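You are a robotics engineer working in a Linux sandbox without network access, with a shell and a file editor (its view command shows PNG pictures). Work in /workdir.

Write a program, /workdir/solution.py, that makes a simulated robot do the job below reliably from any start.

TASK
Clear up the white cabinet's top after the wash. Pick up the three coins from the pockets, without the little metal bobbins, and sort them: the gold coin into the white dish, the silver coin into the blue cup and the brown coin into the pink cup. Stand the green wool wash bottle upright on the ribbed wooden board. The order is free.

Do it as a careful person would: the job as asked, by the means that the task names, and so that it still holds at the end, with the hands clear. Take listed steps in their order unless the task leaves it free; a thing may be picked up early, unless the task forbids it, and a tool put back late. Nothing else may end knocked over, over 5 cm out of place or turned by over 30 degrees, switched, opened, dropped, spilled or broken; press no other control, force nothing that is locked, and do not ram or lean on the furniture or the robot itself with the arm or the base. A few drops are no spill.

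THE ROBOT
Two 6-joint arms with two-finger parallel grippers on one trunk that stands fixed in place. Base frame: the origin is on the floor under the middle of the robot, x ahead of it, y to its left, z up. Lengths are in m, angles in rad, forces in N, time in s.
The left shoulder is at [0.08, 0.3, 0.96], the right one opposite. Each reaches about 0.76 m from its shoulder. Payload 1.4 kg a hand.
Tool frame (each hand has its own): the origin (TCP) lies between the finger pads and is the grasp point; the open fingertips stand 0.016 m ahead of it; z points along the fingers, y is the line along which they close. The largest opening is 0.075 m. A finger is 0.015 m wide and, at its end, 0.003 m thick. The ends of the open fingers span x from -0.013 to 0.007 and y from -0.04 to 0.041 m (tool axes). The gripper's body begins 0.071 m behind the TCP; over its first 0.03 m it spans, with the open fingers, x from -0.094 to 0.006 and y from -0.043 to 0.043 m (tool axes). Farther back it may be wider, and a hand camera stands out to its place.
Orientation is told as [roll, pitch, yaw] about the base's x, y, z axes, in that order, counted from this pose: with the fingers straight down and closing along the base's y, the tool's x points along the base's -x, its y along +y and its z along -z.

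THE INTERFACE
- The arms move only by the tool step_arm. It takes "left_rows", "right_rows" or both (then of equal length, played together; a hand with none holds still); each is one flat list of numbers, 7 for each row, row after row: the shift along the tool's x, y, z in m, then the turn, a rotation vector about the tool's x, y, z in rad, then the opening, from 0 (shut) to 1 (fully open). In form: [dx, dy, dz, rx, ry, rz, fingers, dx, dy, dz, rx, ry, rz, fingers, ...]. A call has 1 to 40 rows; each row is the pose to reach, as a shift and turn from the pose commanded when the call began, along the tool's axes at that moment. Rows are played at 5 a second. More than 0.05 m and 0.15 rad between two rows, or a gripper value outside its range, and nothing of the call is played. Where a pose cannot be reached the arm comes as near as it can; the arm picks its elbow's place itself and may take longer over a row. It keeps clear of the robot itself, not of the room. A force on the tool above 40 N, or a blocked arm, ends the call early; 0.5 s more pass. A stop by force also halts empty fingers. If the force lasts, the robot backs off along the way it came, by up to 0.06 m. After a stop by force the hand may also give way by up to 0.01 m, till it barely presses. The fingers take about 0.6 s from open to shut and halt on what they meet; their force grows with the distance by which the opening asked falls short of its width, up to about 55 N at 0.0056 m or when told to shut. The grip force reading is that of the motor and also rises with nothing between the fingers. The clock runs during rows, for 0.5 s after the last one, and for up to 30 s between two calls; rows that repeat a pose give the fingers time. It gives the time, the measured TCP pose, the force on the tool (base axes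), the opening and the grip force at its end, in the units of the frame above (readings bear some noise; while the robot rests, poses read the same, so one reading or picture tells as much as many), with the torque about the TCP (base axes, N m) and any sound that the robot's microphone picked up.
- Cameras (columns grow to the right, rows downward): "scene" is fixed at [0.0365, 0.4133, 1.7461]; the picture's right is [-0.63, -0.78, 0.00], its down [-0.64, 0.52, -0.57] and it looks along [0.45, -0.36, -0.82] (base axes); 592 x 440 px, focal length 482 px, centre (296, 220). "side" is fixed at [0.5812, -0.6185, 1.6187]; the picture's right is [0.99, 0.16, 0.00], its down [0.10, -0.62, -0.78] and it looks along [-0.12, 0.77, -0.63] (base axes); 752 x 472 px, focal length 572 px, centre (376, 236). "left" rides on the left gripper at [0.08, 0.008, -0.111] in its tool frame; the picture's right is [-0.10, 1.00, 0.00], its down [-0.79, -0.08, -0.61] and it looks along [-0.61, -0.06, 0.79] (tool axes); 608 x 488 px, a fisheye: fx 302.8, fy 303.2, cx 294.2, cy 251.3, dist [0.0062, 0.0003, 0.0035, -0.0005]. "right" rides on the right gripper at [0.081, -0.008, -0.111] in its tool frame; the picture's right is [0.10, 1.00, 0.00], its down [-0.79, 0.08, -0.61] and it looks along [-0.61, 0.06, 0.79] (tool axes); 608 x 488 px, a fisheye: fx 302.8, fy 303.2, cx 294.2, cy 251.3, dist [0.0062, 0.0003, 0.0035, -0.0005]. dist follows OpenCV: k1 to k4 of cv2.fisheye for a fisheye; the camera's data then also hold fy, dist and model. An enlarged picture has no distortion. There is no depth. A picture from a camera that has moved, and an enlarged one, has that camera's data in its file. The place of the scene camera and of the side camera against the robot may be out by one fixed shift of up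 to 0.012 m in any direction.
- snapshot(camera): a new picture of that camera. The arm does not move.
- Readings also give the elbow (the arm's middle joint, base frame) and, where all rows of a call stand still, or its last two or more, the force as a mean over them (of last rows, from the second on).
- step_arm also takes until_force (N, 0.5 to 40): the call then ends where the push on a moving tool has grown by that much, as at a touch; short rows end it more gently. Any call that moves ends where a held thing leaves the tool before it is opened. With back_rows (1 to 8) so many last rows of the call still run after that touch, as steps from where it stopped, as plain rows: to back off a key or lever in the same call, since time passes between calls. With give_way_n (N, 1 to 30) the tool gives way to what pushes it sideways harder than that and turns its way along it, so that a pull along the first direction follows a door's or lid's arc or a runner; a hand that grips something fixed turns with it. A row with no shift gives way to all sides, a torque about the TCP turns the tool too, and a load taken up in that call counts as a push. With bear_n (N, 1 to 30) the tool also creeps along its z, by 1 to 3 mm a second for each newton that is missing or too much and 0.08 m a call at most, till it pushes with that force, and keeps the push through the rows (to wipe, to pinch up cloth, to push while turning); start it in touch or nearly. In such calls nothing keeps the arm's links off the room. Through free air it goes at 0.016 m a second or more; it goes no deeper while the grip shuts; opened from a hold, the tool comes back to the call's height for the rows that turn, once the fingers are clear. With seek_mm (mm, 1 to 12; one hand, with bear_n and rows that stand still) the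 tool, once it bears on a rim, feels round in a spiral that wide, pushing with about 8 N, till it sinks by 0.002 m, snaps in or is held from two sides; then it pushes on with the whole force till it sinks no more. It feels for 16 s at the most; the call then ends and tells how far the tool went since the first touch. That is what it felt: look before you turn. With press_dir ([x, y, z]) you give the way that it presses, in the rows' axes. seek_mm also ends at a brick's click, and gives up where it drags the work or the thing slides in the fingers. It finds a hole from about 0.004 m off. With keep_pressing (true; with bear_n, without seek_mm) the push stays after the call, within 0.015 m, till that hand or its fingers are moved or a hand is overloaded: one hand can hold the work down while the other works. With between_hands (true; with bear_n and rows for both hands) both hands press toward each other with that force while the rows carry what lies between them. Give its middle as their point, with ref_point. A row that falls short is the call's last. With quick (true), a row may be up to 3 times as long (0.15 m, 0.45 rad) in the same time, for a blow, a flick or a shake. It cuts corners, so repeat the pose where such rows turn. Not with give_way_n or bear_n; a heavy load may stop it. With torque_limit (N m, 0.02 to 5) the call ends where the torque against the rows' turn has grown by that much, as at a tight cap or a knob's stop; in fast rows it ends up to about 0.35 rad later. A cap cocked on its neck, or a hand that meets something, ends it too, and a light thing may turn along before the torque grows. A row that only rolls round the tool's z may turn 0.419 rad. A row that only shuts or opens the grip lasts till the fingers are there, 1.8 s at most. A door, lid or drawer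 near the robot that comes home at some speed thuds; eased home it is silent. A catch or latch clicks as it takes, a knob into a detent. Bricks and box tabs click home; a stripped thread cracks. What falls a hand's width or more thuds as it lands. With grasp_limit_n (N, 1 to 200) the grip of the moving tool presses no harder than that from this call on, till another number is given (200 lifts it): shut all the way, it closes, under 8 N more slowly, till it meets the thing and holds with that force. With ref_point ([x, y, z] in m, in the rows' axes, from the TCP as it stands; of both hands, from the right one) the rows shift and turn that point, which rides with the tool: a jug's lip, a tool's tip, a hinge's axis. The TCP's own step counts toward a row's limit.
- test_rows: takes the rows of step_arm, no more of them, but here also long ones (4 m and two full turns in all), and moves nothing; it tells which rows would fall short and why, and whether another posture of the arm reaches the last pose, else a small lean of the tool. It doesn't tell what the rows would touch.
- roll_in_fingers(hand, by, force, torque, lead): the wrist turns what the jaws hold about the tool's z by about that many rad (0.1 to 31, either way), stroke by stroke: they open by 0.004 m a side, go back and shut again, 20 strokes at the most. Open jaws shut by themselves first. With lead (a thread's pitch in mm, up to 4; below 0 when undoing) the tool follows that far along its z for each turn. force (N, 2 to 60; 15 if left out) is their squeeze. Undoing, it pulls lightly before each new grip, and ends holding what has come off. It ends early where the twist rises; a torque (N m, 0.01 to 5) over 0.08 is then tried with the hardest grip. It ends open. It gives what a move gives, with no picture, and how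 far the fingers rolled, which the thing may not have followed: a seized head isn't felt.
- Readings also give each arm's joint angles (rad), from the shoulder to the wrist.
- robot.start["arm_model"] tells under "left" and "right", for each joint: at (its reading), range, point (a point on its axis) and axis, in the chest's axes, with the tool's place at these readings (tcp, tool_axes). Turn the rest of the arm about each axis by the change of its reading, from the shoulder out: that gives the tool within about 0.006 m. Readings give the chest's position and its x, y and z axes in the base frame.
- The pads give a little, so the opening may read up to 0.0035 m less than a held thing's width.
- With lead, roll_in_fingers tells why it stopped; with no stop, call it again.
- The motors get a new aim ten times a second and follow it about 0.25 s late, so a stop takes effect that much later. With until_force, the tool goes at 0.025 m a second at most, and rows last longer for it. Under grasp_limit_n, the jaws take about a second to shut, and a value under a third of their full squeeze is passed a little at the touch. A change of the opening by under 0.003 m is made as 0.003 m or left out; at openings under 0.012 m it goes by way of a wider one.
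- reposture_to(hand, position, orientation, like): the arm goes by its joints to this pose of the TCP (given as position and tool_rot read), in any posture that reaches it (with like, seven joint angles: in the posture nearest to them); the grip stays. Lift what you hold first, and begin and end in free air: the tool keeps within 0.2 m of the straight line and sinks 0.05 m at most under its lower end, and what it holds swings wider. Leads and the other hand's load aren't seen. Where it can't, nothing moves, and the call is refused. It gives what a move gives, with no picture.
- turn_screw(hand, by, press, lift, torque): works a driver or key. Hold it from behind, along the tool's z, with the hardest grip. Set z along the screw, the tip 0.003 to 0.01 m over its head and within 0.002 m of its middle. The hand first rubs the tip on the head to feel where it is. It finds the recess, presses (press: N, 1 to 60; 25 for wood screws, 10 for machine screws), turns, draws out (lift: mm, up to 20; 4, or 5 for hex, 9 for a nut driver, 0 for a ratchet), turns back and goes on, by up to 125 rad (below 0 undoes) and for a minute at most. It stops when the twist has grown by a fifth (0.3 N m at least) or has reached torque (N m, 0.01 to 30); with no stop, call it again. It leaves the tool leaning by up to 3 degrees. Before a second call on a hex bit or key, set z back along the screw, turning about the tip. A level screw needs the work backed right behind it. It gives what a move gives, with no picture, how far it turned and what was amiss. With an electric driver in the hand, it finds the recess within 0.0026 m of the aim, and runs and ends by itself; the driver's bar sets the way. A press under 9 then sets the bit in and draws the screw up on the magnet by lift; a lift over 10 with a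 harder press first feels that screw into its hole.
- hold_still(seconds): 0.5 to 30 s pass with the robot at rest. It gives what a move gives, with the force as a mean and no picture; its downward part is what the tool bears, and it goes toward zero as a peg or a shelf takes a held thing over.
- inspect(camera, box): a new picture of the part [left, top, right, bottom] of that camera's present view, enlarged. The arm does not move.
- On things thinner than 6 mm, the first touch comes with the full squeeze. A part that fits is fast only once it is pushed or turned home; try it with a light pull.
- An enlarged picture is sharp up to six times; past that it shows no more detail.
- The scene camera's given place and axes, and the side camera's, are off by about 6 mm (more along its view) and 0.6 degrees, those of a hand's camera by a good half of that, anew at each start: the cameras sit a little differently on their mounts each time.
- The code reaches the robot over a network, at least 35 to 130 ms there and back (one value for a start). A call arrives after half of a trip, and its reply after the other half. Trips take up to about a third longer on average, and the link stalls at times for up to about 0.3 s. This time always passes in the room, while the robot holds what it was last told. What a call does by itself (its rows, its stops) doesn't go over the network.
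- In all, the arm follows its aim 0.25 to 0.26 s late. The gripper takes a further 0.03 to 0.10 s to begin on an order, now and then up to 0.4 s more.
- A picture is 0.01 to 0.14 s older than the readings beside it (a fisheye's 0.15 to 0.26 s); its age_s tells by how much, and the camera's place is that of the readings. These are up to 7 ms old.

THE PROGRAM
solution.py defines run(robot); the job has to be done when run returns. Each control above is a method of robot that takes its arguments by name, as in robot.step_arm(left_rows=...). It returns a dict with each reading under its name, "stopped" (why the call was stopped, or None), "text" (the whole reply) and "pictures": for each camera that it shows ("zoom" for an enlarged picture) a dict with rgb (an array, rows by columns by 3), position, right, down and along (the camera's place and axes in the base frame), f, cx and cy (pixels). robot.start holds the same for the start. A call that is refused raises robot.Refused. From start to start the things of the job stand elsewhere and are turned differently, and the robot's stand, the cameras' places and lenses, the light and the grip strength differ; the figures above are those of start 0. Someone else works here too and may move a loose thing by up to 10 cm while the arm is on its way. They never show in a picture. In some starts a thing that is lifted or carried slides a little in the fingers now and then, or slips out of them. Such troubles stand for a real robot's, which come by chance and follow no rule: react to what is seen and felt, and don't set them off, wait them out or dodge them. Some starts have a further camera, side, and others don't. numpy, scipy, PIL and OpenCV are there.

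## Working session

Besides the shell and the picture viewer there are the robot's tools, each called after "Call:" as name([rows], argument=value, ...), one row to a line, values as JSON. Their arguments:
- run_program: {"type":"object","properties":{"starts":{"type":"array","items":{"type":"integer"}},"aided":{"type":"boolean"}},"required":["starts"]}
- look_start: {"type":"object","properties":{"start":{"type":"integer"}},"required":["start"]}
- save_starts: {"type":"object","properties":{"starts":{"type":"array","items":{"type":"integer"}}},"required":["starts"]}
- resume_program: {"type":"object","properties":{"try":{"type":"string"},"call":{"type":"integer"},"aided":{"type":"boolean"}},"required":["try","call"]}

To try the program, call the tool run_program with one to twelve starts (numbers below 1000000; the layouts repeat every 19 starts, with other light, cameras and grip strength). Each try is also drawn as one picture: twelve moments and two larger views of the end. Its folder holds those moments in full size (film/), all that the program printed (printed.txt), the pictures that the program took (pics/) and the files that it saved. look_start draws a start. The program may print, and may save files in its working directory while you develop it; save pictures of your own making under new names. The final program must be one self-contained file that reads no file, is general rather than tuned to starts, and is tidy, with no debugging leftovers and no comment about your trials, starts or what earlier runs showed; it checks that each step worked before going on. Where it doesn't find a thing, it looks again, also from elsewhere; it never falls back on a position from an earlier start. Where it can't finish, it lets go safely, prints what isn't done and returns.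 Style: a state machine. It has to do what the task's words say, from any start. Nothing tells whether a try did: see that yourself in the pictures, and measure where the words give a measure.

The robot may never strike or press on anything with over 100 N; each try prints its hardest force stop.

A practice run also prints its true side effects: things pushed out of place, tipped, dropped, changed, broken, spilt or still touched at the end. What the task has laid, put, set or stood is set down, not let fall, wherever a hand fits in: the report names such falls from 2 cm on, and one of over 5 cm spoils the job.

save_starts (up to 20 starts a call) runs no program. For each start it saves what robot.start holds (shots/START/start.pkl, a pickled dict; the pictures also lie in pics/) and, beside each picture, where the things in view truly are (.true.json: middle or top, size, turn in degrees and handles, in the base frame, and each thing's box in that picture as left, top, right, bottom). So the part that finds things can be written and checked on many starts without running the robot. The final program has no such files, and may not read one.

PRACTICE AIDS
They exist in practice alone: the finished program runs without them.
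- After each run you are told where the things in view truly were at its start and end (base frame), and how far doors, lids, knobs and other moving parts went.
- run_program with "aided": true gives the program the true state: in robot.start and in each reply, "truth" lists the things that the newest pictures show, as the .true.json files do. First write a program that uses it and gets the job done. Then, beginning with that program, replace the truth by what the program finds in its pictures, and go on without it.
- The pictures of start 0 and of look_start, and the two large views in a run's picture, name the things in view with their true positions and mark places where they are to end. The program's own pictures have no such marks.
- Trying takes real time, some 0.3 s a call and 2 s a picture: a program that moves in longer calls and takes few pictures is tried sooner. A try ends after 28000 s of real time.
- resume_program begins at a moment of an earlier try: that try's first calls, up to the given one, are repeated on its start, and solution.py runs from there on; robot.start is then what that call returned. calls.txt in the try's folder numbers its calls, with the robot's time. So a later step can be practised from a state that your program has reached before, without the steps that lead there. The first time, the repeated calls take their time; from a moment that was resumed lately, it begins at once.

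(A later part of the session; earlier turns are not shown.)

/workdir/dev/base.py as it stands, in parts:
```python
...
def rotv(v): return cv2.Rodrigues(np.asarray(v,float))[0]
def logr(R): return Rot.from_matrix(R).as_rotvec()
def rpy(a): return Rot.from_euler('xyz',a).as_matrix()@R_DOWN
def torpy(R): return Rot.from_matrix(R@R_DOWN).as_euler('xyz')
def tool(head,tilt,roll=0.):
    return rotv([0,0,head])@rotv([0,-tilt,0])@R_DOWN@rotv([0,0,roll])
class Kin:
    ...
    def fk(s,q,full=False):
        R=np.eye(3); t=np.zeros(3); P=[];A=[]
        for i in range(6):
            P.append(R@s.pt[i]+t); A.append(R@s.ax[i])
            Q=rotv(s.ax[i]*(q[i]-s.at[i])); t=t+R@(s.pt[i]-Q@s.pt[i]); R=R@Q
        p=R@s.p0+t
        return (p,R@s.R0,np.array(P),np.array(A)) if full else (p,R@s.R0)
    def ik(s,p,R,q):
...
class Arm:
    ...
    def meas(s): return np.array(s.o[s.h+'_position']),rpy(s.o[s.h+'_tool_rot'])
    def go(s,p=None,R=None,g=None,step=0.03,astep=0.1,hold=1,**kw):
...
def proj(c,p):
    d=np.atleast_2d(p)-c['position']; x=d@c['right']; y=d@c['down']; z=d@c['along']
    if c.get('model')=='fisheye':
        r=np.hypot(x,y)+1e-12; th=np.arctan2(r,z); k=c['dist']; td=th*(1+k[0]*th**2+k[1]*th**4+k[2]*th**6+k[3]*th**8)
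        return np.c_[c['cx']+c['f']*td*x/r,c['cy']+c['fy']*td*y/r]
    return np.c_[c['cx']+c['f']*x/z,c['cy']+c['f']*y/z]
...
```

Call:
run_program(starts=[0], aided=true)

```text
start 0: the program ran to its end; ended at 36 s after 42 calls; force stops 0; side effects: none; picture: runs/003_start0/film.png
truly, at the start (base frame, m): coin middle [0.46, -0.035, 0.883], turned -90.0 degrees; trinket dish middle [0.633, -0.052, 0.882], turned -148.0 degrees; coin middle [0.44, 0.045, 0.883], turned -90.0 degrees; dosing cup middle [0.668, 0.099, 0.901], turned -83.0 degrees; coin middle [0.44, 0.125, 0.883], turned -90.0 degrees; dosing cup middle [0.64, 0.184, 0.901], turned -104.0 degrees; wool wash bottle middle [0.743, 0.211, 0.993], turned 85.0 degrees; stain board middle [0.44, 0.345, 0.879], turned -117.0 degrees; bobbin middle [0.44, 0.125, 0.876], turned -90.0 degrees; steel bobbin middle [0.44, 0.045, 0.876], turned -90.0 degrees; steel bobbin middle [0.46, -0.035, 0.876], turned -90.0 degrees; washer cancel button middle [0.33, 0.614, 0.75], slid to -0.0 (shut 0.0, open 0.004); bleach jug middle [0.62, 0.369, 1.053], turned -90.0 degrees; washer start button middle [0.33, 0.662, 0.75], slid to -0.0 (shut 0.0, open 0.004); butane regulator middle [0.587, 0.295, 0.609], turned to 0.0 degrees (shut 90.0, open 0.0); limescale remover bottle middle [0.448, -0.146, 0.555], turned -94.0 degrees
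truly, at the end (base frame, m): coin middle [0.46, -0.035, 0.883], turned -90.0 degrees; trinket dish middle [0.633, -0.052, 0.882], turned -148.0 degrees; coin middle [0.44, 0.045, 0.883], turned -90.0 degrees; dosing cup middle [0.668, 0.099, 0.901], turned -83.0 degrees; coin middle [0.44, 0.125, 0.883], turned -90.0 degrees; dosing cup middle [0.64, 0.184, 0.901], turned -104.0 degrees; wool wash bottle middle [0.743, 0.211, 0.993], turned 85.0 degrees; stain board middle [0.44, 0.345, 0.879], turned -117.0 degrees; steel bobbin middle [0.44, 0.045, 0.876], turned -90.0 degrees; bobbin middle [0.44, 0.125, 0.876], turned -90.0 degrees; steel bobbin middle [0.46, -0.035, 0.876], turned -90.0 degrees; bleach jug middle [0.62, 0.369, 1.053], turned -90.0 degrees; vinegar bottle middle [0.456, 0.049, 0.575], turned -88.0 degrees; floor cleaner bottle middle [0.452, -0.053, 0.58], turned -93.0 degrees; vinegar bottle middle [0.541, 0.049, 0.575], turned -88.0 degrees; limescale remover bottle middle [0.448, -0.146, 0.555], turned -94.0 degrees
truly, parts that move: washer cancel button slides from 0 (shut) to 4 (open) mm: -0 at the start, -0 to -0 on the way, -0 at the end; washer start button slides from 0 (shut) to 4 (open) mm: -0 at the start, -0 to -0 on the way, -0 at the end; butane regulator turns from 90 (shut) to 0 (open) degrees: 0 at the start, 0 to 0 on the way, 0 at the end
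left t 1.6 cmd [0.3 0.3 1. ] err [-0.4 -0.6 -2.7] [0.   0.69 0.06] F [-0.1, 0.1, -2.5] gap 0.075 0.0 q [0.0, 0.061, 0.0, 1.696, 1.401, 1.566, -0.003] 
left t 3.9 cmd [0.42 0.08 0.98] err [-22.4  41.9   4.1] [-0.5  -0.32  5.93] F [-8.7, 4.8, -3.8] gap 0.0236 0.1 q [0.48, 0.637, 0.0, 0.963, 1.532, 1.566, 0.035] 
left t 6.6 cmd [0.42 0.08 0.98] err [-20.6  40.2  -1.7] [0.25 0.61 5.93] F [4.6, -2.2, 2.1] gap 0.0236 0.0 q [0.559, 0.609, 0.0, 1.037, 1.508, 1.569, -0.686] 
left t 11.1 cmd [0.42 0.08 0.98] err [-21.1  37.8  -1.4] [0.22 0.52 5.07] F [4.8, -2.5, 1.1] gap 0.0236 0.1 q [0.407, 0.585, 0.0, 1.073, 1.494, 1.569, 0.846] 
left t 14.4 cmd [0.46 0.06 1.  ] err [-19.7  43.7  -1.8] [0.19 0.35 5.98] F [2.1, -1.1, 1.3] gap 0.0744 0.1 q [0.482, 0.314, 0.0, 1.419, 0.916, 1.593, 0.04] 
left t 16.3 cmd [0.5  0.05 1.08] err [-20.7  45.4  -6.2] [0.39 1.41 5.48] F [-0.1, -0.4, -1.1] gap 0.0242 0.0 q [0.459, 0.25, 0.0, 1.319, 0.798, 1.595, 0.031] 
left t 18.5 cmd [0.56 0.05 1.08] err [-20.3  51.3   0.1] [-0.05  0.52  5.41] F [2.6, -2.1, 0.0] gap 0.0242 0.1 q [0.401, 0.154, 0.0, 1.702, 0.094, 1.599, 0.016] 
left t 22.8 cmd [0.56 0.05 1.08] err [-19.   51.6  -2.2] [0.36 0.22 5.28] F [1.7, -1.5, 0.7] gap 0.0242 0.0 q [0.281, 0.122, 0.0, 1.909, -0.082, 1.489, 1.532] 
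left t 30.3 cmd [0.56 0.05 1.08] err [-18.4  53.3  -1.6] [-0.09  0.54  5.68] F [5.6, -2.5, 1.5] gap 0.0242 0.0 q [0.517, 0.133, 0.0, 1.894, -0.072, 1.71, -1.51] 
left t 34.8 cmd [0.44  0.045 0.94 ] err [-15.3  38.7   9.4] [-0.27 -1.31  5.24] F [0.3, -0.1, 1.9] gap 0.0372 0.0 q [0.543, 0.278, 0.0, 1.669, 0.674, 1.599, 0.033] 
left t 36.1 cmd [0.44  0.045 0.91 ] err [-18.2  40.5   6.7] [ 0.15 -0.63  5.29] F [-0.8, -0.8, 1.7] gap 0.0372 0.1 q [0.543, 0.3, 0.0, 1.766, 0.567, 1.599, 0.035]
```

```bash
cd /workdir; ls runs/003_start0; python3 -c "
import pickle,cv2,numpy as np
log=pickle.load(open('runs/003_start0/e1.pkl','rb'))
print(log[0]['o']['text']); print(log[0]['o'].keys())
ims=[]
for e in log[:8]:
    im=cv2.cvtColor(e['side']['rgb'],cv2.COLOR_RGB2BGR); im=(255*(im/255.)**0.5).astype(np.uint8); h,w=im.shape[:2]; ims.append(im[:,w//2-240:w//2+240])
cv2.imwrite('m0.png',np.vstack([np.hstack(ims[r*4:r*4+4]) for r in range(2)]))
ims=[cv2.cvtColor(log[i]['hand']['rgb'],cv2.COLOR_RGB2BGR) for i in (0,3,4,5,8,9)]
cv2.imwrite('m1.png',np.vstack([np.hstack(ims[r*3:r*3+3]) for r in range(2)]))
"
```

```text
calls.txt
e1.pkl
film
film.png
pics
printed.txt
solution.py
t: 3.9
left_position: [0.3976, 0.1219, 0.9841]
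left_tool_rot: [-0.005, -0.009, -0.445]
left_force: [-8.7, 4.8, -3.8]
left_moment: [-0.06, -0.02, 0.04]
left_finger_gap: 0.0236
left_grip_force: 0.1
left_joint angles: [0.48, 0.637, 0.0, 0.963, 1.532, 1.566, 0.035]
left_elbow: [0.217, 0.218, 1.172]
left hand out of reach, approached as far as the arm can: row 8 (row 8: joint 4 at its end (1 is at the shoulder); short by 0.017 m and 0.035 rad)
right_position: [0.306, -0.2987, 0.8841]
right_tool_rot: [0.007, 0.0, 0.005]
right_force: [-0.1, -0.8, -0.5]
right_moment: [-0.02, -0.03, -0.02]
right_finger_gap: 0.075
right_grip_force: 0.1
right_joint angles: [0.002, 0.14, 0.0, 2.065, 0.935, 1.564, -0.003]
right_elbow: [0.1171, -0.2999, 1.2211]
left joints allow a turn about the tool's z of: [2.094, -2.094]
chest position: [0.0001, -0.0001, 0.96]
chest axes: [[1.0, 0.0, 0.0], [0.0, 1.0, 0.0], [0.0, 0.0, 1.0]]
dict_keys(['stopped', 'text', 't', 'left_position', 'left_tool_rot', 'left_force', 'left_moment', 'left_finger_gap', 'left_grip_force', 'left_joint angles', 'left_elbow', 'left hand out of reach, approached as far as the arm can', 'right_position', 'right_tool_rot', 'right_force', 'right_moment', 'right_finger_gap', 'right_grip_force', 'right_joint angles', 'right_elbow', "left joints allow a turn about the tool's z of", 'chest position', 'chest axes', 'truth'])
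```

View /workdir/m0.png

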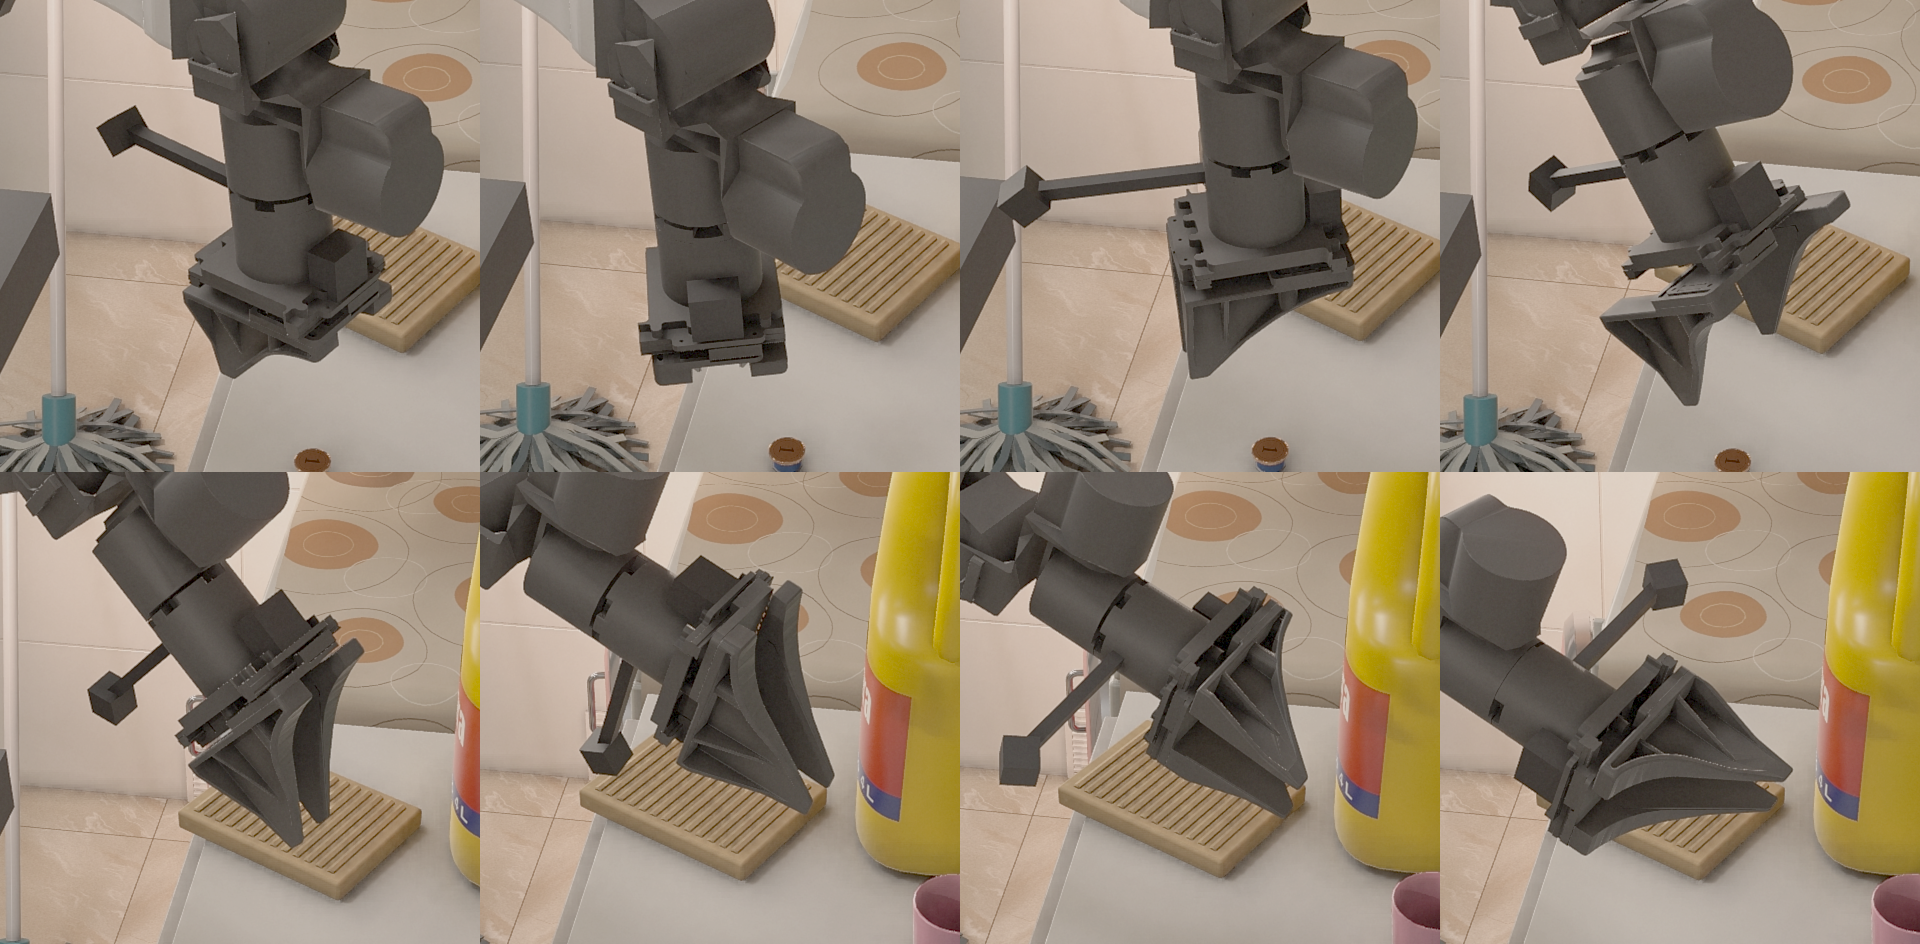

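View /workdir/m1.png

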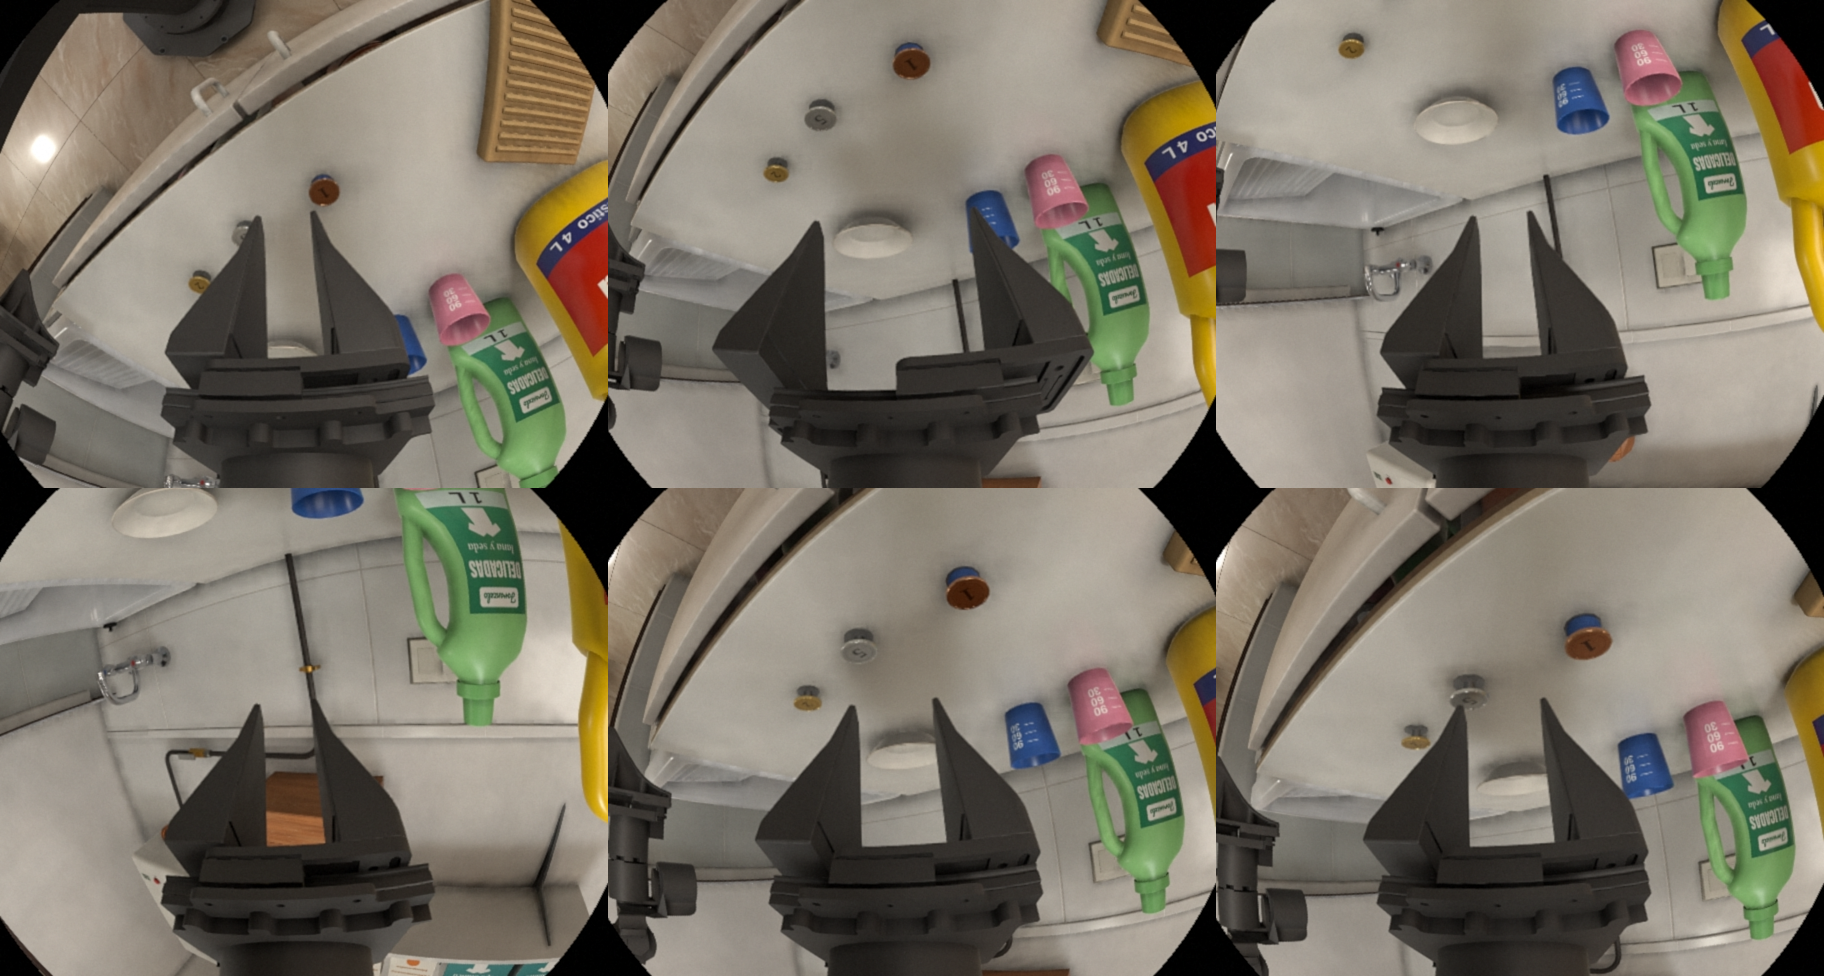

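```bash
cd /workdir; cat > dev/a1.py <<'E'
exec(open('dev/base.py').read())
from scipy.optimize import least_squares
log=pickle.load(open('runs/003_start0/e1.pkl','rb'))
br=[0.44,0.125,0.8835];si=[0.44,0.045,0.8835];go=[0.46,-0.035,0.8835];cap=[0.743,0.216,1.151];dish=[0.633,-0.052,0.894];pk=[0.64,0.184,0.932];bl=[0.668,0.099,0.932]
obs={0:[(br,324,191),(go,201,283),(pk,466,329)],3:[(br,303,63),(si,213,117),(go,168,171),(dish,265,241),(cap,513,402),(pk,454,212)],
4:[(go,136,47),(dish,241,123),(cap,501,297),(pk,438,90),(bl,370,121)],8:[(br,360,106),(si,251,163),(go,200,213),(cap,549,421),(dish,297,265),(pk,497,244)],9:[(br,373,157),(si,252,210),(go,199,254),(cap,544,447),(pk,502,277)]}
for i,ob in obs.items():
    c=log[i]['hand']; o=log[i]['o']; p=np.array(o['left_position']); R=rpy(o['left_tool_rot'])
    P=np.array([x[0] for x in ob]); uv=np.array([x[1:] for x in ob])
    def res(x):
        Q=rotv(x[:3]); d=dict(c); d['position']=p+Q@(c['position']-p)+x[3:]
        for k in('right','down','along'): d[k]=Q@c[k]
        return (proj(d,P)-uv).ravel()
    r=least_squares(res,np.zeros(6))
    print(i,'before',res(np.zeros(6)).round(0),'rot tool',np.degrees(R.T@r.x[:3]).round(1),'shift tool',(R.T@r.x[3:]*1000).round(1),'rms',r.fun.std().round(1))
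    print('   cam in tool',(R.T@(c['position']-p)).round(4),(R.T@c['along']).round(4),(R.T@c['right']).round(4))
E
python3 dev/a1.py
```

```text
0 before [ 1. 11. -6.  6. -8. 16.] rot tool [ 0.3 -3.1  3.3] shift tool [-2.5  2.4 -0. ] rms 0.0
   cam in tool [ 0.0804  0.0085 -0.1117] [-0.6082 -0.06    0.7915] [-9.920e-02  9.951e-01 -8.000e-04]
3 before [ 10.  13.   5.   8.   2.   7.  -4.  12. -10.  21.  -3.  22.] rot tool [-0.3 -2.8  3.2] shift tool [-4.3  1.  -4.6] rms 0.6
   cam in tool [ 0.0804  0.0087 -0.112 ] [-0.6085 -0.06    0.7913] [-9.91e-02  9.95e-01 -7.00e-04]
4 before [ 6.  4. -1. 11. -9. 23.  1. 20. -3. 18.] rot tool [-0.7 -2.9  3.1] shift tool [-3.3 -5.2 -4.2] rms 0.6
   cam in tool [ 0.0799  0.0081 -0.1115] [-0.6086 -0.0604  0.7912] [-9.870e-02  9.951e-01  1.000e-04]
8 before [  4.  17.   1.  11.  -3.  10. -17.  23.  -4.  17.  -5.  24.] rot tool [-0.6 -3.   3.5] shift tool [-4.7 -1.4 -3.7] rms 1.8
   cam in tool [ 0.0805  0.0085 -0.112 ] [-0.6083 -0.0616  0.7914] [-0.0993  0.9951  0.001 ]
9 before [  1.  16.  -0.  11.  -4.   7. -12.  22.  -4.  24.] rot tool [-1.  -2.8  3. ] shift tool [-4.  -1.4 -3.7] rms 0.9
   cam in tool [ 0.0804  0.0088 -0.1116] [-0.6085 -0.0614  0.791 ] [-9.99e-02  9.95e-01  5.00e-04]
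```

```bash
cd /workdir; cat > dev/a2.py <<'E'
exec(open('dev/base.py').read())
log=pickle.load(open('runs/003_start0/e1.pkl','rb'))
def truepose(e):
    o=e['o']; p=np.array(o['left_position']); R=rpy(o['left_tool_rot'])
    return p+R@np.array([-4,-1,-4])/1000, R@rotv(np.radians([-0.5,-2.9,3.2]))
def plane(e,cam,y,axis='y'):
    p,R=truepose(e); c=e[cam]; s=3000
    xs=np.arange(-0.15,0.11,1/s); zs=np.arange(-0.27,0.04,1/s)
    X,Z=np.meshgrid(xs,zs); P=np.c_[X.ravel(),np.full(X.size,y),Z.ravel()]
    uv=proj(c,P@R.T+p).reshape(*X.shape,2).astype(np.float32)
    im=cv2.remap(cv2.cvtColor(c['rgb'],cv2.COLOR_RGB2BGR),uv[...,0],uv[...,1],cv2.INTER_CUBIC); im=(255*(im/255.)**0.5).astype(np.uint8)
    for x in np.arange(-0.14,0.11,0.02):
        u=int((x+0.15)*s); cv2.line(im,(u,0),(u,2000),(0,255,0) if abs(x)<1e-6 else (200,120,0),1); cv2.putText(im,'%d'%round(x*1000),(u,12),0,0.45,(0,0,255),1)
    for z in np.arange(-0.26,0.04,0.02):
        v=int((z+0.27)*s); cv2.line(im,(0,v),(2000,v),(0,255,0) if abs(z)<1e-6 else (200,120,0),1); cv2.putText(im,'%d'%round(z*1000),(0,v),0,0.45,(0,0,255),1)
    d=R.T@(p-c['position']); print((d/np.linalg.norm(d)).round(2))
    return im
cv2.imwrite('m0.png',np.hstack([plane(log[6],'side',-0.012),plane(log[7],'side',0.012)]))
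E
python3 dev/a2.py
```

```text
[-0.69  0.72 -0.05]
[ 0.69 -0.71 -0.13]
```

View /workdir/m0.png

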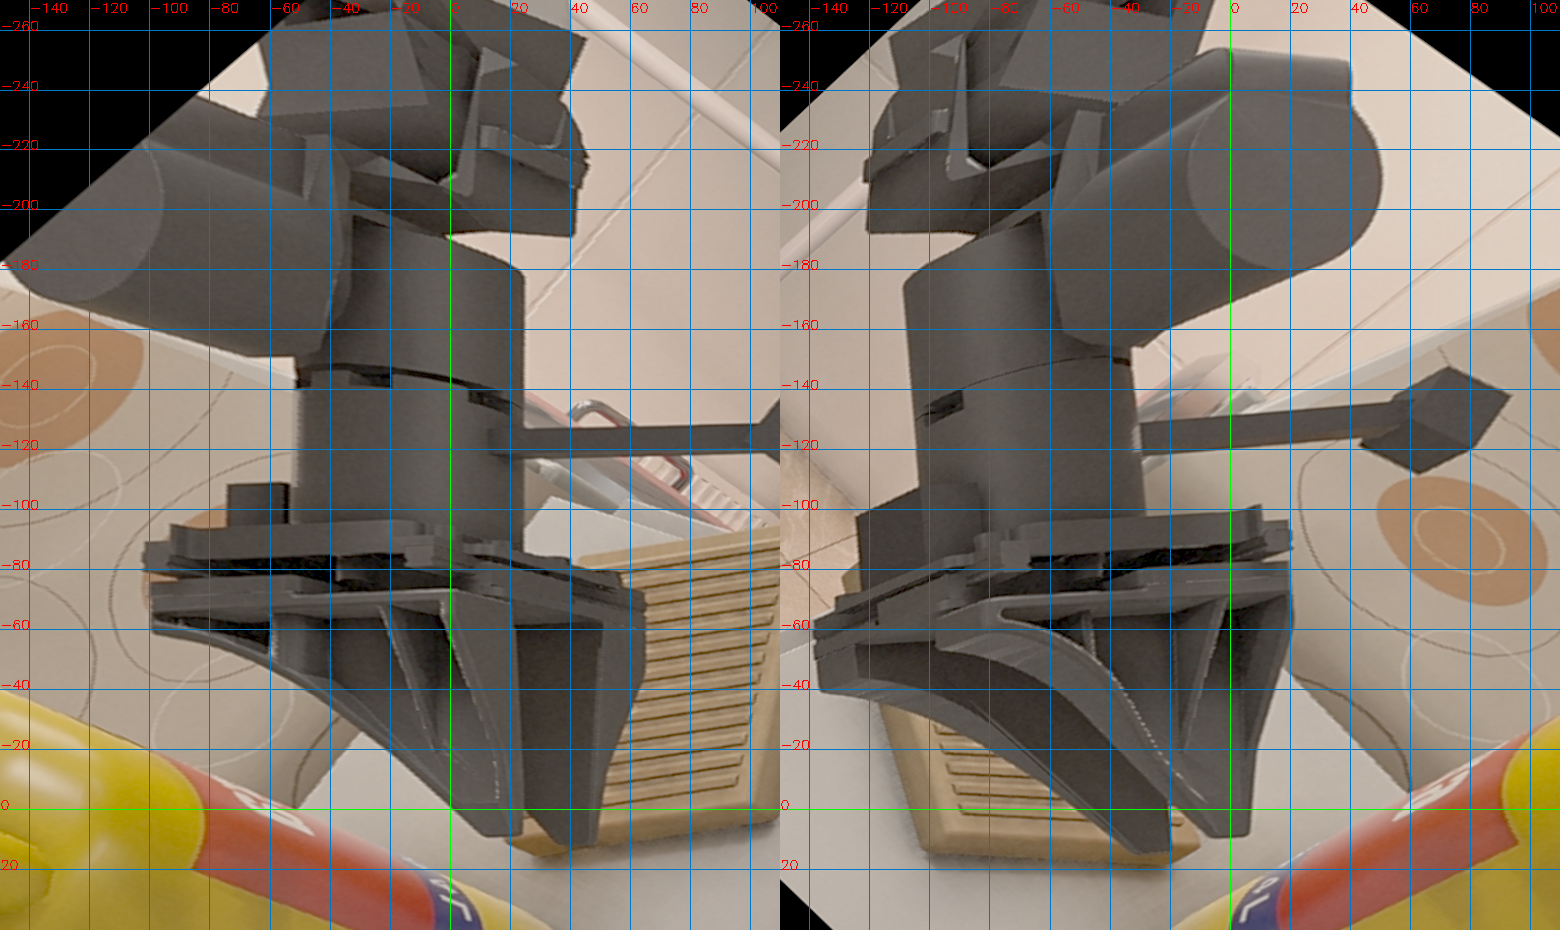

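```bash
cd /workdir; cat > dev/a3.py <<'E'
exec(open('dev/base.py').read())
np.set_printoptions(suppress=True,precision=4,linewidth=200)
for i in (0,2,6,11):
  s=pickle.load(open(f'shots/{i}/start.pkl','rb'))
  for h in('left','right'):
    K=Kin(s,h)
    p,R,P,A=K.fk(np.array([0,0,np.pi/2,0,np.pi/2,0]),True)
    if i in(0,): print(h,'\n',P,'\n',A,p,'\n',R)
    print(i,h,p,P[2:].ravel(),logr(R@rpy([0,0,0]).T))
E
python3 dev/a3.py
cat > dev/e2.py <<'E'
def run(robot):
    L=Arm(robot,'left'); K=Kin(robot.start,'left'); log=[]
    L.go([0.30,0.3,1.0])
    p=np.array([0.46,0.1,1.0]); R=tool(np.arctan2(-0.2,0.4),0.55)
    L.go(p,R)
    L.o=robot.reposture_to(hand='left',position=list(p),orientation=list(torpy(R))); print(L.o['text'])
    def rec(tag):
        qm=np.array(L.o['left_joint angles'])[[0,1,3,4,5,6]]; qc,e=K.ik(L.p,L.R,qm); pm,Rm=L.meas()
        q2,_=K.ik(pm,Rm,qm)
        print('>>',tag,'qc',qc.round(3),'q-qc',((q2-qc)*1000).round(1),'dp',((pm-L.p)*1000).round(1),'F',L.o['left_force'],'model',((q2-qm)*1000).round(0))
    rec('rep')
    for ax in (2,1,0):
        for d in [0.01,0.003,0.003,0.003,-0.003,-0.003,-0.003,-0.003,-0.003,-0.003,-0.003,0.004,0.004,0.004,-0.01]:
            v=np.zeros(3); v[ax]=d
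            L.go(L.p+v); rec((ax,d))
    L.o=robot.hold_still(seconds=3); rec('hold')
    L.go(L.p+[0,0,0.05],hold=0); rec('fast')
    L.o=robot.hold_still(seconds=1); rec('hold')
    L.o=robot.hold_still(seconds=3); rec('hold')
E
cat dev/base.py dev/e2.py > solution.py
```

```text
left 
 [[0.0601 0.2999 0.9191]
 [0.0801 0.2999 0.96  ]
 [0.0801 0.2999 1.224 ]
 [0.3251 0.2998 1.284 ]
 [0.3991 0.2999 1.3235]
 [0.4344 0.2999 1.2841]] 
 [[ 0.  0. -1.]
 [-0.  1.  0.]
 [-0.  1. -0.]
 [-0.  1.  0.]
 [-0. -0.  1.]
 [-1. -0.  0.]] [0.5654 0.2999 1.2401] 
 [[-0.     -0.0001  1.    ]
 [ 0.0001  1.      0.0001]
 [-1.      0.0001 -0.    ]]
0 left [0.5654 0.2999 1.2401] [0.0801 0.2999 1.224  0.3251 0.2998 1.284  0.3991 0.2999 1.3235 0.4344 0.2999 1.2841] [ 0.0001 -1.5708 -0.    ]
right 
 [[ 0.0601 -0.3001  0.9191]
 [ 0.0801 -0.3001  0.96  ]
 [ 0.08   -0.3     1.224 ]
 [ 0.3251 -0.3     1.284 ]
 [ 0.3991 -0.3     1.3235]
 [ 0.4344 -0.3001  1.284 ]] 
 [[ 0.      0.      1.    ]
 [-0.0001  1.      0.    ]
 [-0.0001  1.     -0.    ]
 [-0.0001  1.     -0.    ]
 [ 0.0001  0.     -1.    ]
 [ 1.      0.0001  0.0001]] [ 0.5654 -0.3     1.2401] 
 [[ 0.     -0.0001  1.    ]
 [-0.      1.      0.0001]
 [-1.     -0.      0.    ]]
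0 right [ 0.5654 -0.3     1.2401] [ 0.08   -0.3     1.224   0.3251 -0.3     1.284   0.3991 -0.3     1.3235  0.4344 -0.3001  1.284 ] [ 0.0001 -1.5708  0.0001]
2 left [0.5654 0.2999 1.24  ] [0.0801 0.2999 1.2239 0.3251 0.2999 1.2839 0.3991 0.2999 1.3234 0.4344 0.3    1.2839] [ 0.0002 -1.5709  0.    ]
2 right [ 0.5654 -0.3     1.2398] [ 0.0801 -0.3001  1.2239  0.3252 -0.3001  1.2839  0.3991 -0.3     1.3234  0.4345 -0.3001  1.2838] [ 0.0001 -1.5709  0.0001]
6 left [0.5653 0.3    1.24  ] [0.08   0.3    1.224  0.325  0.3    1.2839 0.399  0.3001 1.3234 0.4344 0.3    1.284 ] [-0.0001 -1.5707  0.    ]
6 right [ 0.5653 -0.3     1.24  ] [ 0.08   -0.2999  1.224   0.325  -0.3     1.284   0.3991 -0.3     1.3234  0.4343 -0.3     1.284 ] [-0.     -1.5707 -0.    ]
11 left [0.5654 0.2999 1.24  ] [0.0801 0.3    1.224  0.3251 0.3    1.284  0.3992 0.3    1.3235 0.4345 0.3    1.284 ] [-0.0001 -1.5707  0.    ]
11 right [ 0.5655 -0.3001  1.2399] [ 0.0801 -0.3     1.224   0.3251 -0.3     1.284   0.3991 -0.3     1.3235  0.4344 -0.3     1.284 ] [-0.     -1.5707 -0.    ]
```

Call:
run_program(starts=[0])

```text
start 0: the program ran to its end; ended at 57 s after 52 calls; force stops 0; side effects: none; picture: runs/004_start0/film.png
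truly, at the start (base frame, m): coin middle [0.46, -0.035, 0.883], turned -90.0 degrees; trinket dish middle [0.633, -0.052, 0.882], turned -148.0 degrees; coin middle [0.44, 0.045, 0.883], turned -90.0 degrees; dosing cup middle [0.668, 0.099, 0.901], turned -83.0 degrees; coin middle [0.44, 0.125, 0.883], turned -90.0 degrees; dosing cup middle [0.64, 0.184, 0.901], turned -104.0 degrees; wool wash bottle middle [0.743, 0.211, 0.993], turned 85.0 degrees; stain board middle [0.44, 0.345, 0.879], turned -117.0 degrees; bobbin middle [0.44, 0.125, 0.876], turned -90.0 degrees; steel bobbin middle [0.44, 0.045, 0.876], turned -90.0 degrees; steel bobbin middle [0.46, -0.035, 0.876], turned -90.0 degrees; washer cancel button middle [0.33, 0.614, 0.75], slid to -0.0 (shut 0.0, open 0.004); bleach jug middle [0.62, 0.369, 1.053], turned -90.0 degrees; washer start button middle [0.33, 0.662, 0.75], slid to -0.0 (shut 0.0, open 0.004); butane regulator middle [0.587, 0.295, 0.609], turned to 0.0 degrees (shut 90.0, open 0.0); limescale remover bottle middle [0.448, -0.146, 0.555], turned -94.0 degrees
truly, at the end (base frame, m): coin middle [0.46, -0.035, 0.883], turned -90.0 degrees; trinket dish middle [0.633, -0.052, 0.882], turned -148.0 degrees; coin middle [0.44, 0.045, 0.883], turned -90.0 degrees; dosing cup middle [0.668, 0.099, 0.901], turned -83.0 degrees; coin middle [0.44, 0.125, 0.883], turned -90.0 degrees; dosing cup middle [0.64, 0.184, 0.901], turned -104.0 degrees; wool wash bottle middle [0.743, 0.211, 0.993], turned 85.0 degrees; stain board middle [0.44, 0.345, 0.879], turned -117.0 degrees; bobbin middle [0.44, 0.125, 0.876], turned -90.0 degrees; steel bobbin middle [0.44, 0.045, 0.876], turned -90.0 degrees; steel bobbin middle [0.46, -0.035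, 0.876], turned -90.0 degrees; wool wash bottle cap middle [0.743, 0.216, 1.128], turned 85.0 degrees; bleach jug middle [0.62, 0.369, 1.053], turned -90.0 degrees; bleach jug cap middle [0.62, 0.37, 1.227], turned -90.0 degrees; limescale remover bottle middle [0.448, -0.146, 0.555], turned -94.0 degrees; limescale remover bottle middle [0.533, -0.147, 0.555], turned -91.0 degrees
truly, parts that move: washer cancel button slides from 0 (shut) to 4 (open) mm: -0 at the start, -0 to -0 on the way, -0 at the end; washer start button slides from 0 (shut) to 4 (open) mm: -0 at the start, -0 to -0 on the way, -0 at the end; butane regulator turns from 90 (shut) to 0 (open) degrees: 0 at the start, 0 to 0 on the way, 0 at the end
7] model [-1. -0.  2. -1.  1.  0.]
left t 44.0 cmd [0.458 0.1   1.   ] err [ 1.1  1.  -4.9] [0.18 0.68 0.06] F [3.9, -1.5, 1.5] gap 0.075 0.0 q [0.461, 0.344, 0.0, 1.407, 0.853, 1.567, 0.0] 
>> (0, -0.003) qc [0.466 0.33  1.409 0.852 1.572 0.002] q-qc [-4.4 12.6 -1.6  1.  -3.9 -1.5] dp [ 1.1  1.  -4.9] F [3.9, -1.5, 1.5] model [ 0. -2.  1.  0.  1.  0.]
left t 45.0 cmd [0.462 0.1   1.   ] err [-2.6  1.2 -4.9] [0.18 0.68 0.06] F [-1.6, 1.2, -1.0] gap 0.075 0.2 q [0.461, 0.344, 0.0, 1.405, 0.855, 1.567, 0.0] 
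>> (0, 0.004) qc [ 0.461  0.345  1.39   0.857  1.57  -0.002] q-qc [-0.7 -1.5 17.4 -3.9 -2.   1.6] dp [-2.6  1.2 -4.9] F [-1.6, 1.2, -1.0] model [-0. -1.  2. -2.  1. -0.]
left t 46.0 cmd [0.466 0.1   1.   ] err [-2.3  0.5  1. ] [-0.21 -0.09  0.18] F [-2.8, 1.8, -1.6] gap 0.075 0.0 q [0.457, 0.347, 0.0, 1.386, 0.855, 1.567, 0.0] 
>> (0, 0.004) qc [ 0.457  0.36   1.369  0.863  1.567 -0.006] q-qc [  0.7 -12.   13.4  -4.4  -0.2   4.6] dp [-2.3  0.5  1. ] F [-2.8, 1.8, -1.6] model [ 1.  1. -3.  3. -0. -1.]
left t 46.9 cmd [0.47 0.1  1.  ] err [-2.1 -0.9  0.4] [-0.3  -0.17  0.26] F [-3.4, 2.2, -2.7] gap 0.075 0.0 q [0.457, 0.365, 0.0, 1.363, 0.859, 1.567, -0.002] 
>> (0, 0.004) qc [ 0.452  0.375  1.348  0.868  1.565 -0.009] q-qc [  3.5 -11.   15.3  -9.3   1.3   8.6] dp [-2.1 -0.9  0.4] F [-3.4, 2.2, -2.7] model [-1. -1.  1.  0. -1.  1.]
left t 47.9 cmd [0.46 0.1  1.  ] err [ 1.4  0.4 -5.7] [0.16 0.75 0.03] F [5.6, -3.0, 1.5] gap 0.075 0.1 q [0.461, 0.353, 0.0, 1.398, 0.853, 1.567, -0.002] 
>> (0, -0.01) qc [ 0.463  0.337  1.4    0.855  1.571 -0.   ] q-qc [-3.8 15.6 -3.   0.4 -4.5 -1. ] dp [ 1.4  0.4 -5.7] F [5.6, -3.0, 1.5] model [-1. -0. -1.  2. -1.  1.]
>> hold qc [ 0.463  0.337  1.4    0.855  1.571 -0.   ] q-qc [-3.7 15.2 -2.5  0.3 -4.5 -0.9] dp [ 1.3  0.4 -5.7] F [5.2, -1.7, 1.1] model [-1. -1. -1.  2. -1. -1.]
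left t 52.4 cmd [0.46 0.1  1.05] err [0.  1.4 3.1] [-0.53 -0.63  0.03] F [-6.3, 3.5, -3.9] gap 0.075 0.0 q [0.459, 0.365, 0.0, 1.154, 1.061, 1.567, -0.002] 
>> fast qc [ 0.463  0.377  1.143  1.072  1.571 -0.   ] q-qc [ -4.5 -14.8  13.  -12.2  -5.   -1.6] dp [0.  1.4 3.1] F [-6.3, 3.5, -3.9] model [-0. -2.  2. -2. -1.  0.]
>> hold qc [ 0.463  0.377  1.143  1.072  1.571 -0.   ] q-qc [ -4.7 -14.1  11.2 -11.1  -5.1  -1.7] dp [0.1 1.4 3.3] F [-4.6, 2.9, -2.7] model [-0.  0. -0. -1. -1.  0.]
>> hold qc [ 0.463  0.377  1.143  1.072  1.571 -0.   ] q-qc [ -4.4 -13.9  11.  -11.   -5.   -1.5] dp [0.1 1.3 3.3] F [-3.4, 3.2, -2.5] model [ 0. -2.  2. -0. -1.  0.]
```

```bash
cd /workdir; d=$(ls -d runs/* | tail -1); grep '>>' $d/printed.txt | cut -c1-190 | sed 's/qc \[[^]]*\] q-qc/dq/; s/  */ /g'
```

```text
>> rep dq [ -3.6 -11.3 11.6 1.6 -3.8 5.2] dp [-2.6 2.1 0.7] F [-1.9, 1.7, 0.4] model [-1. 0. 1. -1. -0. 0.]
>> (2, 0.01) dq [ -5. -9.7 12.3 -10.6 -4.5 4. ] dp [0.1 1.4 0.9] F [-7.3, 4.1, -3.9] model [-1. -0. -0. 0. 0. 1.]
>> (2, 0.003) dq [ -4.3 -10.9 15. -15.2 -3.6 5.4] dp [0.4 1. 0.9] F [-3.6, 3.3, -2.1] model [ 0. -1. 2. -2. 1. 2.]
>> (2, 0.003) dq [ -4.1 -8.9 12.4 -11.6 -3.5 5.6] dp [0.2 1. 0.6] F [-3.1, 2.5, -2.7] model [ 0. 1. -1. 0. 1. 2.]
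>> (2, 0.003) dq [-3.5 -8.3 8.9 -8.6 -4.3 4.4] dp [0.1 0.7 1.3] F [-2.2, 1.5, -0.5] model [ 1. 1. -1. 0. -1. 1.]
>> (2, -0.003) dq [-2.7 -9.2 -0.8 -1. -3.8 5. ] dp [0. 0.4 4.3] F [0.9, 1.0, 2.0] model [-0. -2. 4. -3. -0. 2.]
>> (2, -0.003) dq [-2.6 -6.4 -1.1 4.4 -3.8 5.1] dp [-0.9 0.8 2.7] F [1.1, -1.0, 2.3] model [-0. -1. 0. -0. -0. 2.]
>> (2, -0.003) dq [-2.7 -4. -6.3 7.3 -3.9 5. ] dp [-0.4 0.6 3.2] F [1.7, -0.7, 1.7] model [-0. 0. 1. 1. -0. 2.]
>> (2, -0.003) dq [-3.4 -5.1 -4. 4.1 -4.8 3.6] dp [-0.1 0.7 3.2] F [4.3, -1.4, 3.1] model [-1. -2. 3. -0. -1. 0.]
>> (2, -0.003) dq [-3.8 -2.4 -2.7 5.1 -4.4 4.2] dp [-0.3 1. 1.5] F [2.7, -0.9, 1.3] model [-1. -1. 2. 0. -1. 1.]
>> (2, -0.003) dq [-3.1 -2.3 2.5 1.8 -4.1 4.7] dp [-0.7 0.9 -0. ] F [2.3, -0.2, 1.4] model [-1. -2. 1. 1. -0. 2.]
>> (2, -0.003) dq [-2.3 0.5 -5.4 3.9 -4.2 4.6] dp [0.3 0. 1.3] F [2.0, 0.2, 1.1] model [ 0. 0. -0. 1. -1. -1.]
>> (2, 0.004) dq [-3. -1.9 10.6 -6.7 -4.6 4. ] dp [-0.5 0.7 -2.2] F [-1.5, 1.6, -2.0] model [-1. -1. 0. 1. -1. 1.]
>> (2, 0.004) dq [ -2.7 -3.3 10.6 -12.3 -3.9 5. ] dp [ 0.6 0.1 -1.1] F [-1.8, 1.6, -1.1] model [-0. -1. 1. 0. -0. 2.]
>> (2, 0.004) dq [ -3.5 -4.7 14.5 -14.8 -4.3 4.4] dp [ 0.5 0.5 -1.6] F [-3.1, 1.0, -1.9] model [-1. -0. 2. -2. -1. 1.]
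>> (2, -0.01) dq [-2.9 -2.4 -0.1 -0.6 -4.5 4.1] dp [0.2 0.3 1.1] F [2.1, -0.5, 1.3] model [-0. -2. 3. -1. -1. 1.]
>> (1, 0.01) dq [ 3.1 15.2 -5.4 2.1 5.2 8.3] dp [ 0.7 -1.3 -4.8] F [5.1, -3.6, 0.8] model [ 1. -0. 1. -1. 0. 1.]
>> (1, 0.003) dq [ 3.5 16.9 -11.3 5.3 5.4 8.6] dp [ 1.2 -1.7 -3.8] F [3.7, -2.0, 1.4] model [-1. 1. -2. 0. 1. -1.]
>> (1, 0.003) dq [ 6.6 12.4 -5.9 4.4 7. 11.2] dp [-0.3 -2.3 -3.6] F [2.6, -2.8, 1.3] model [ 0. -1. 2. 0. -0. 1.]
>> (1, 0.003) dq [4.7 9. 1.5 1.3 6.2 9.6] dp [-0.9 -1.2 -4.4] F [3.3, -1.9, 1.7] model [-1. -1. 2. -0. -1. 0.]
>> (1, -0.003) dq [-1. 3.7 8.5 -0.2 2.2 2.9] dp [-1.2 1.3 -4.4] F [-0.2, 0.1, -1.1] model [-2. -1. 2. -0. -1. -0.]
>> (1, -0.003) dq [-4.1 -0.9 11.7 0.2 -0.4 -1.4] dp [-1.6 2.7 -3.6] F [-0.8, 0.5, -2.2] model [-1. -1. -0. 1. -0. -1.]
>> (1, -0.003) dq [-3.6 -6.5 16.9 -3.3 -2.9 -1.8] dp [-2.3 2.4 -2.7] F [-2.8, 2.1, -2.1] model [ 1. -1. 2. -1. 1. -0.]
>> (1, -0.003) dq [ -3.6 -10.9 13.1 -5.1 -3.5 -0.8] dp [-1.4 1.8 0.6] F [-3.7, 1.4, -1.2] model [ 1. -0. 2. -1. -0. -0.]
>> (1, -0.003) dq [ -1.8 -12. 15. -6. -2.6 0.7] dp [-1.9 1.3 0.5] F [-3.4, 2.5, -1.6] model [ 1. -1. 2. 0. 1. -0.]
>> (1, -0.003) dq [ -3.4 -15.1 16.7 -6.6 -4.4 -0.7] dp [-2. 1.9 1.3] F [-3.7, 2.0, -2.2] model [ 1. -1. -0. 1. 1. 0.]
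>> (1, -0.003) dq [ -2.1 -11.7 13.4 -6.8 -3.7 -1.2] dp [-1.4 1.1 1. ] F [-3.9, 2.3, -2.6] model [-0. -1. -0. 1. 0. -0.]
>> (1, 0.004) dq [ 3.3 -6.9 7. -7.1 0.2 6.8] dp [-0.9 -1.5 1.2] F [-0.8, -0.4, -0.3] model [-1. -1. 3. -2. -1. 1.]
>> (1, 0.004) dq [ 6.7 1.3 -1.9 -3.4 3.9 9.6] dp [-0.1 -3. 0.4] F [2.5, -1.7, 0.5] model [-0. -0. 2. -0. 0. -0.]
>> (1, 0.004) dq [ 4.4 7.1 1.5 -3.6 5.8 9.4] dp [ 0.1 -1.6 -3.2] F [3.8, -3.0, 1.5] model [ 0. -1. 4. -3. -1. -0.]
>> (1, -0.01) dq [-3.9 -8.4 18.6 -6.2 -1.6 -1. ] dp [-1.9 2.6 -2.2] F [-3.4, 1.8, -2.8] model [ 1. -1. -1. 0. 0. 1.]
>> (0, 0.01) dq [ 2.4 -16.8 23.9 -16.1 2.8 7.7] dp [-2.2 0. 0.6] F [-6.9, 3.6, -3.7] model [-1. -2. 4. -3. 1. 0.]
>> (0, 0.003) dq [ 4. -14.8 17.7 -10.9 4.6 7.4] dp [-2.2 -0.5 1.4] F [-4.5, 1.4, -3.0] model [-1. -1. -1. 2. 1. -2.]
>> (0, 0.003) dq [ 6.2 -15.3 19.7 -14.4 6.7 11. ] dp [-2.2 -1.4 1.3] F [-3.1, 1.1, -2.2] model [ 0. -2. 1. -1. 1. 1.]
>> (0, 0.003) dq [ 4.1 -11.1 15.3 -14.2 5.6 9.2] dp [-0.9 -1.1 1. ] F [-4.2, 1.7, -2.0] model [ 0. 0. -1. 1. -2. 1.]
>> (0, -0.003) dq [ 2.3 -0.5 0.4 -9.9 6.6 7.6] dp [ 1.8 -1.2 1. ] F [0.6, -0.4, 0.9] model [-1. -1. -1. 1. 1. 2.]
>> (0, -0.003) dq [-0.6 10.4 -5.9 -6.5 2.1 3.4] dp [ 3. -0.9 -2. ] F [4.4, -1.7, 1.5] model [-0. 1. 1. -1. -2. -2.]
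>> (0, -0.003) dq [-3. 12.4 -1.7 -1.7 1. 1.4] dp [ 1.7 0.8 -4.7] F [3.9, -1.6, -0.5] model [-1. 0. -0. 1. -1. 1.]
>> (0, -0.003) dq [-3.9 11.2 0.9 -1.2 -0. -0.3] dp [ 1.2 1.4 -5.1] F [4.0, -2.2, 1.2] model [-0. -0. 0. 1. -0. 0.]
>> (0, -0.003) dq [-3.7 11.3 -0.1 -0.1 -2. -0.1] dp [ 1. 1. -4.8] F [4.0, -1.2, 1.9] model [-1. 0. 0. 1. -1. -1.]
>> (0, -0.003) dq [-4.4 12.5 -1.3 -0.2 -2.3 -0.7] dp [ 1.4 1.1 -4.9] F [4.9, -1.8, 1.7] model [-1. -0. 2. -1. 1. 
>> (0, -0.003) dq [-4.4 12.6 -1.6 1. -3.9 -1.5] dp [ 1.1 1. -4.9] F [3.9, -1.5, 1.5] model [ 0. -2. 1. 0. 1. 0.]
>> (0, 0.004) dq [-0.7 -1.5 17.4 -3.9 -2. 1.6] dp [-2.6 1.2 -4.9] F [-1.6, 1.2, -1.0] model [-0. -1. 2. -2. 1. -0.]
>> (0, 0.004) dq [ 0.7 -12. 13.4 -4.4 -0.2 4.6] dp [-2.3 0.5 1. ] F [-2.8, 1.8, -1.6] model [ 1. 1. -3. 3. -0. -1.]
>> (0, 0.004) dq [ 3.5 -11. 15.3 -9.3 1.3 8.6] dp [-2.1 -0.9 0.4] F [-3.4, 2.2, -2.7] model [-1. -1. 1. 0. -1. 1.]
>> (0, -0.01) dq [-3.8 15.6 -3. 0.4 -4.5 -1. ] dp [ 1.4 0.4 -5.7] F [5.6, -3.0, 1.5] model [-1. -0. -1. 2. -1. 1.]
>> hold dq [-3.7 15.2 -2.5 0.3 -4.5 -0.9] dp [ 1.3 0.4 -5.7] F [5.2, -1.7, 1.1] model [-1. -1. -1. 2. -1. -1.]
>> fast dq [ -4.5 -14.8 13. -12.2 -5. -1.6] dp [0. 1.4 3.1] F [-6.3, 3.5, -3.9] model [-0. -2. 2. -2. -1. 0.]
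>> hold dq [ -4.7 -14.1 11.2 -11.1 -5.1 -1.7] dp [0.1 1.4 3.3] F [-4.6, 2.9, -2.7] model [-0. 0. -0. -1. -1. 0.]
>> hold dq [ -4.4 -13.9 11. -11. -5. -1.5] dp [0.1 1.3 3.3] F [-3.4, 3.2, -2.5] model [ 0. -2. 2. -0. -1. 0.]
```

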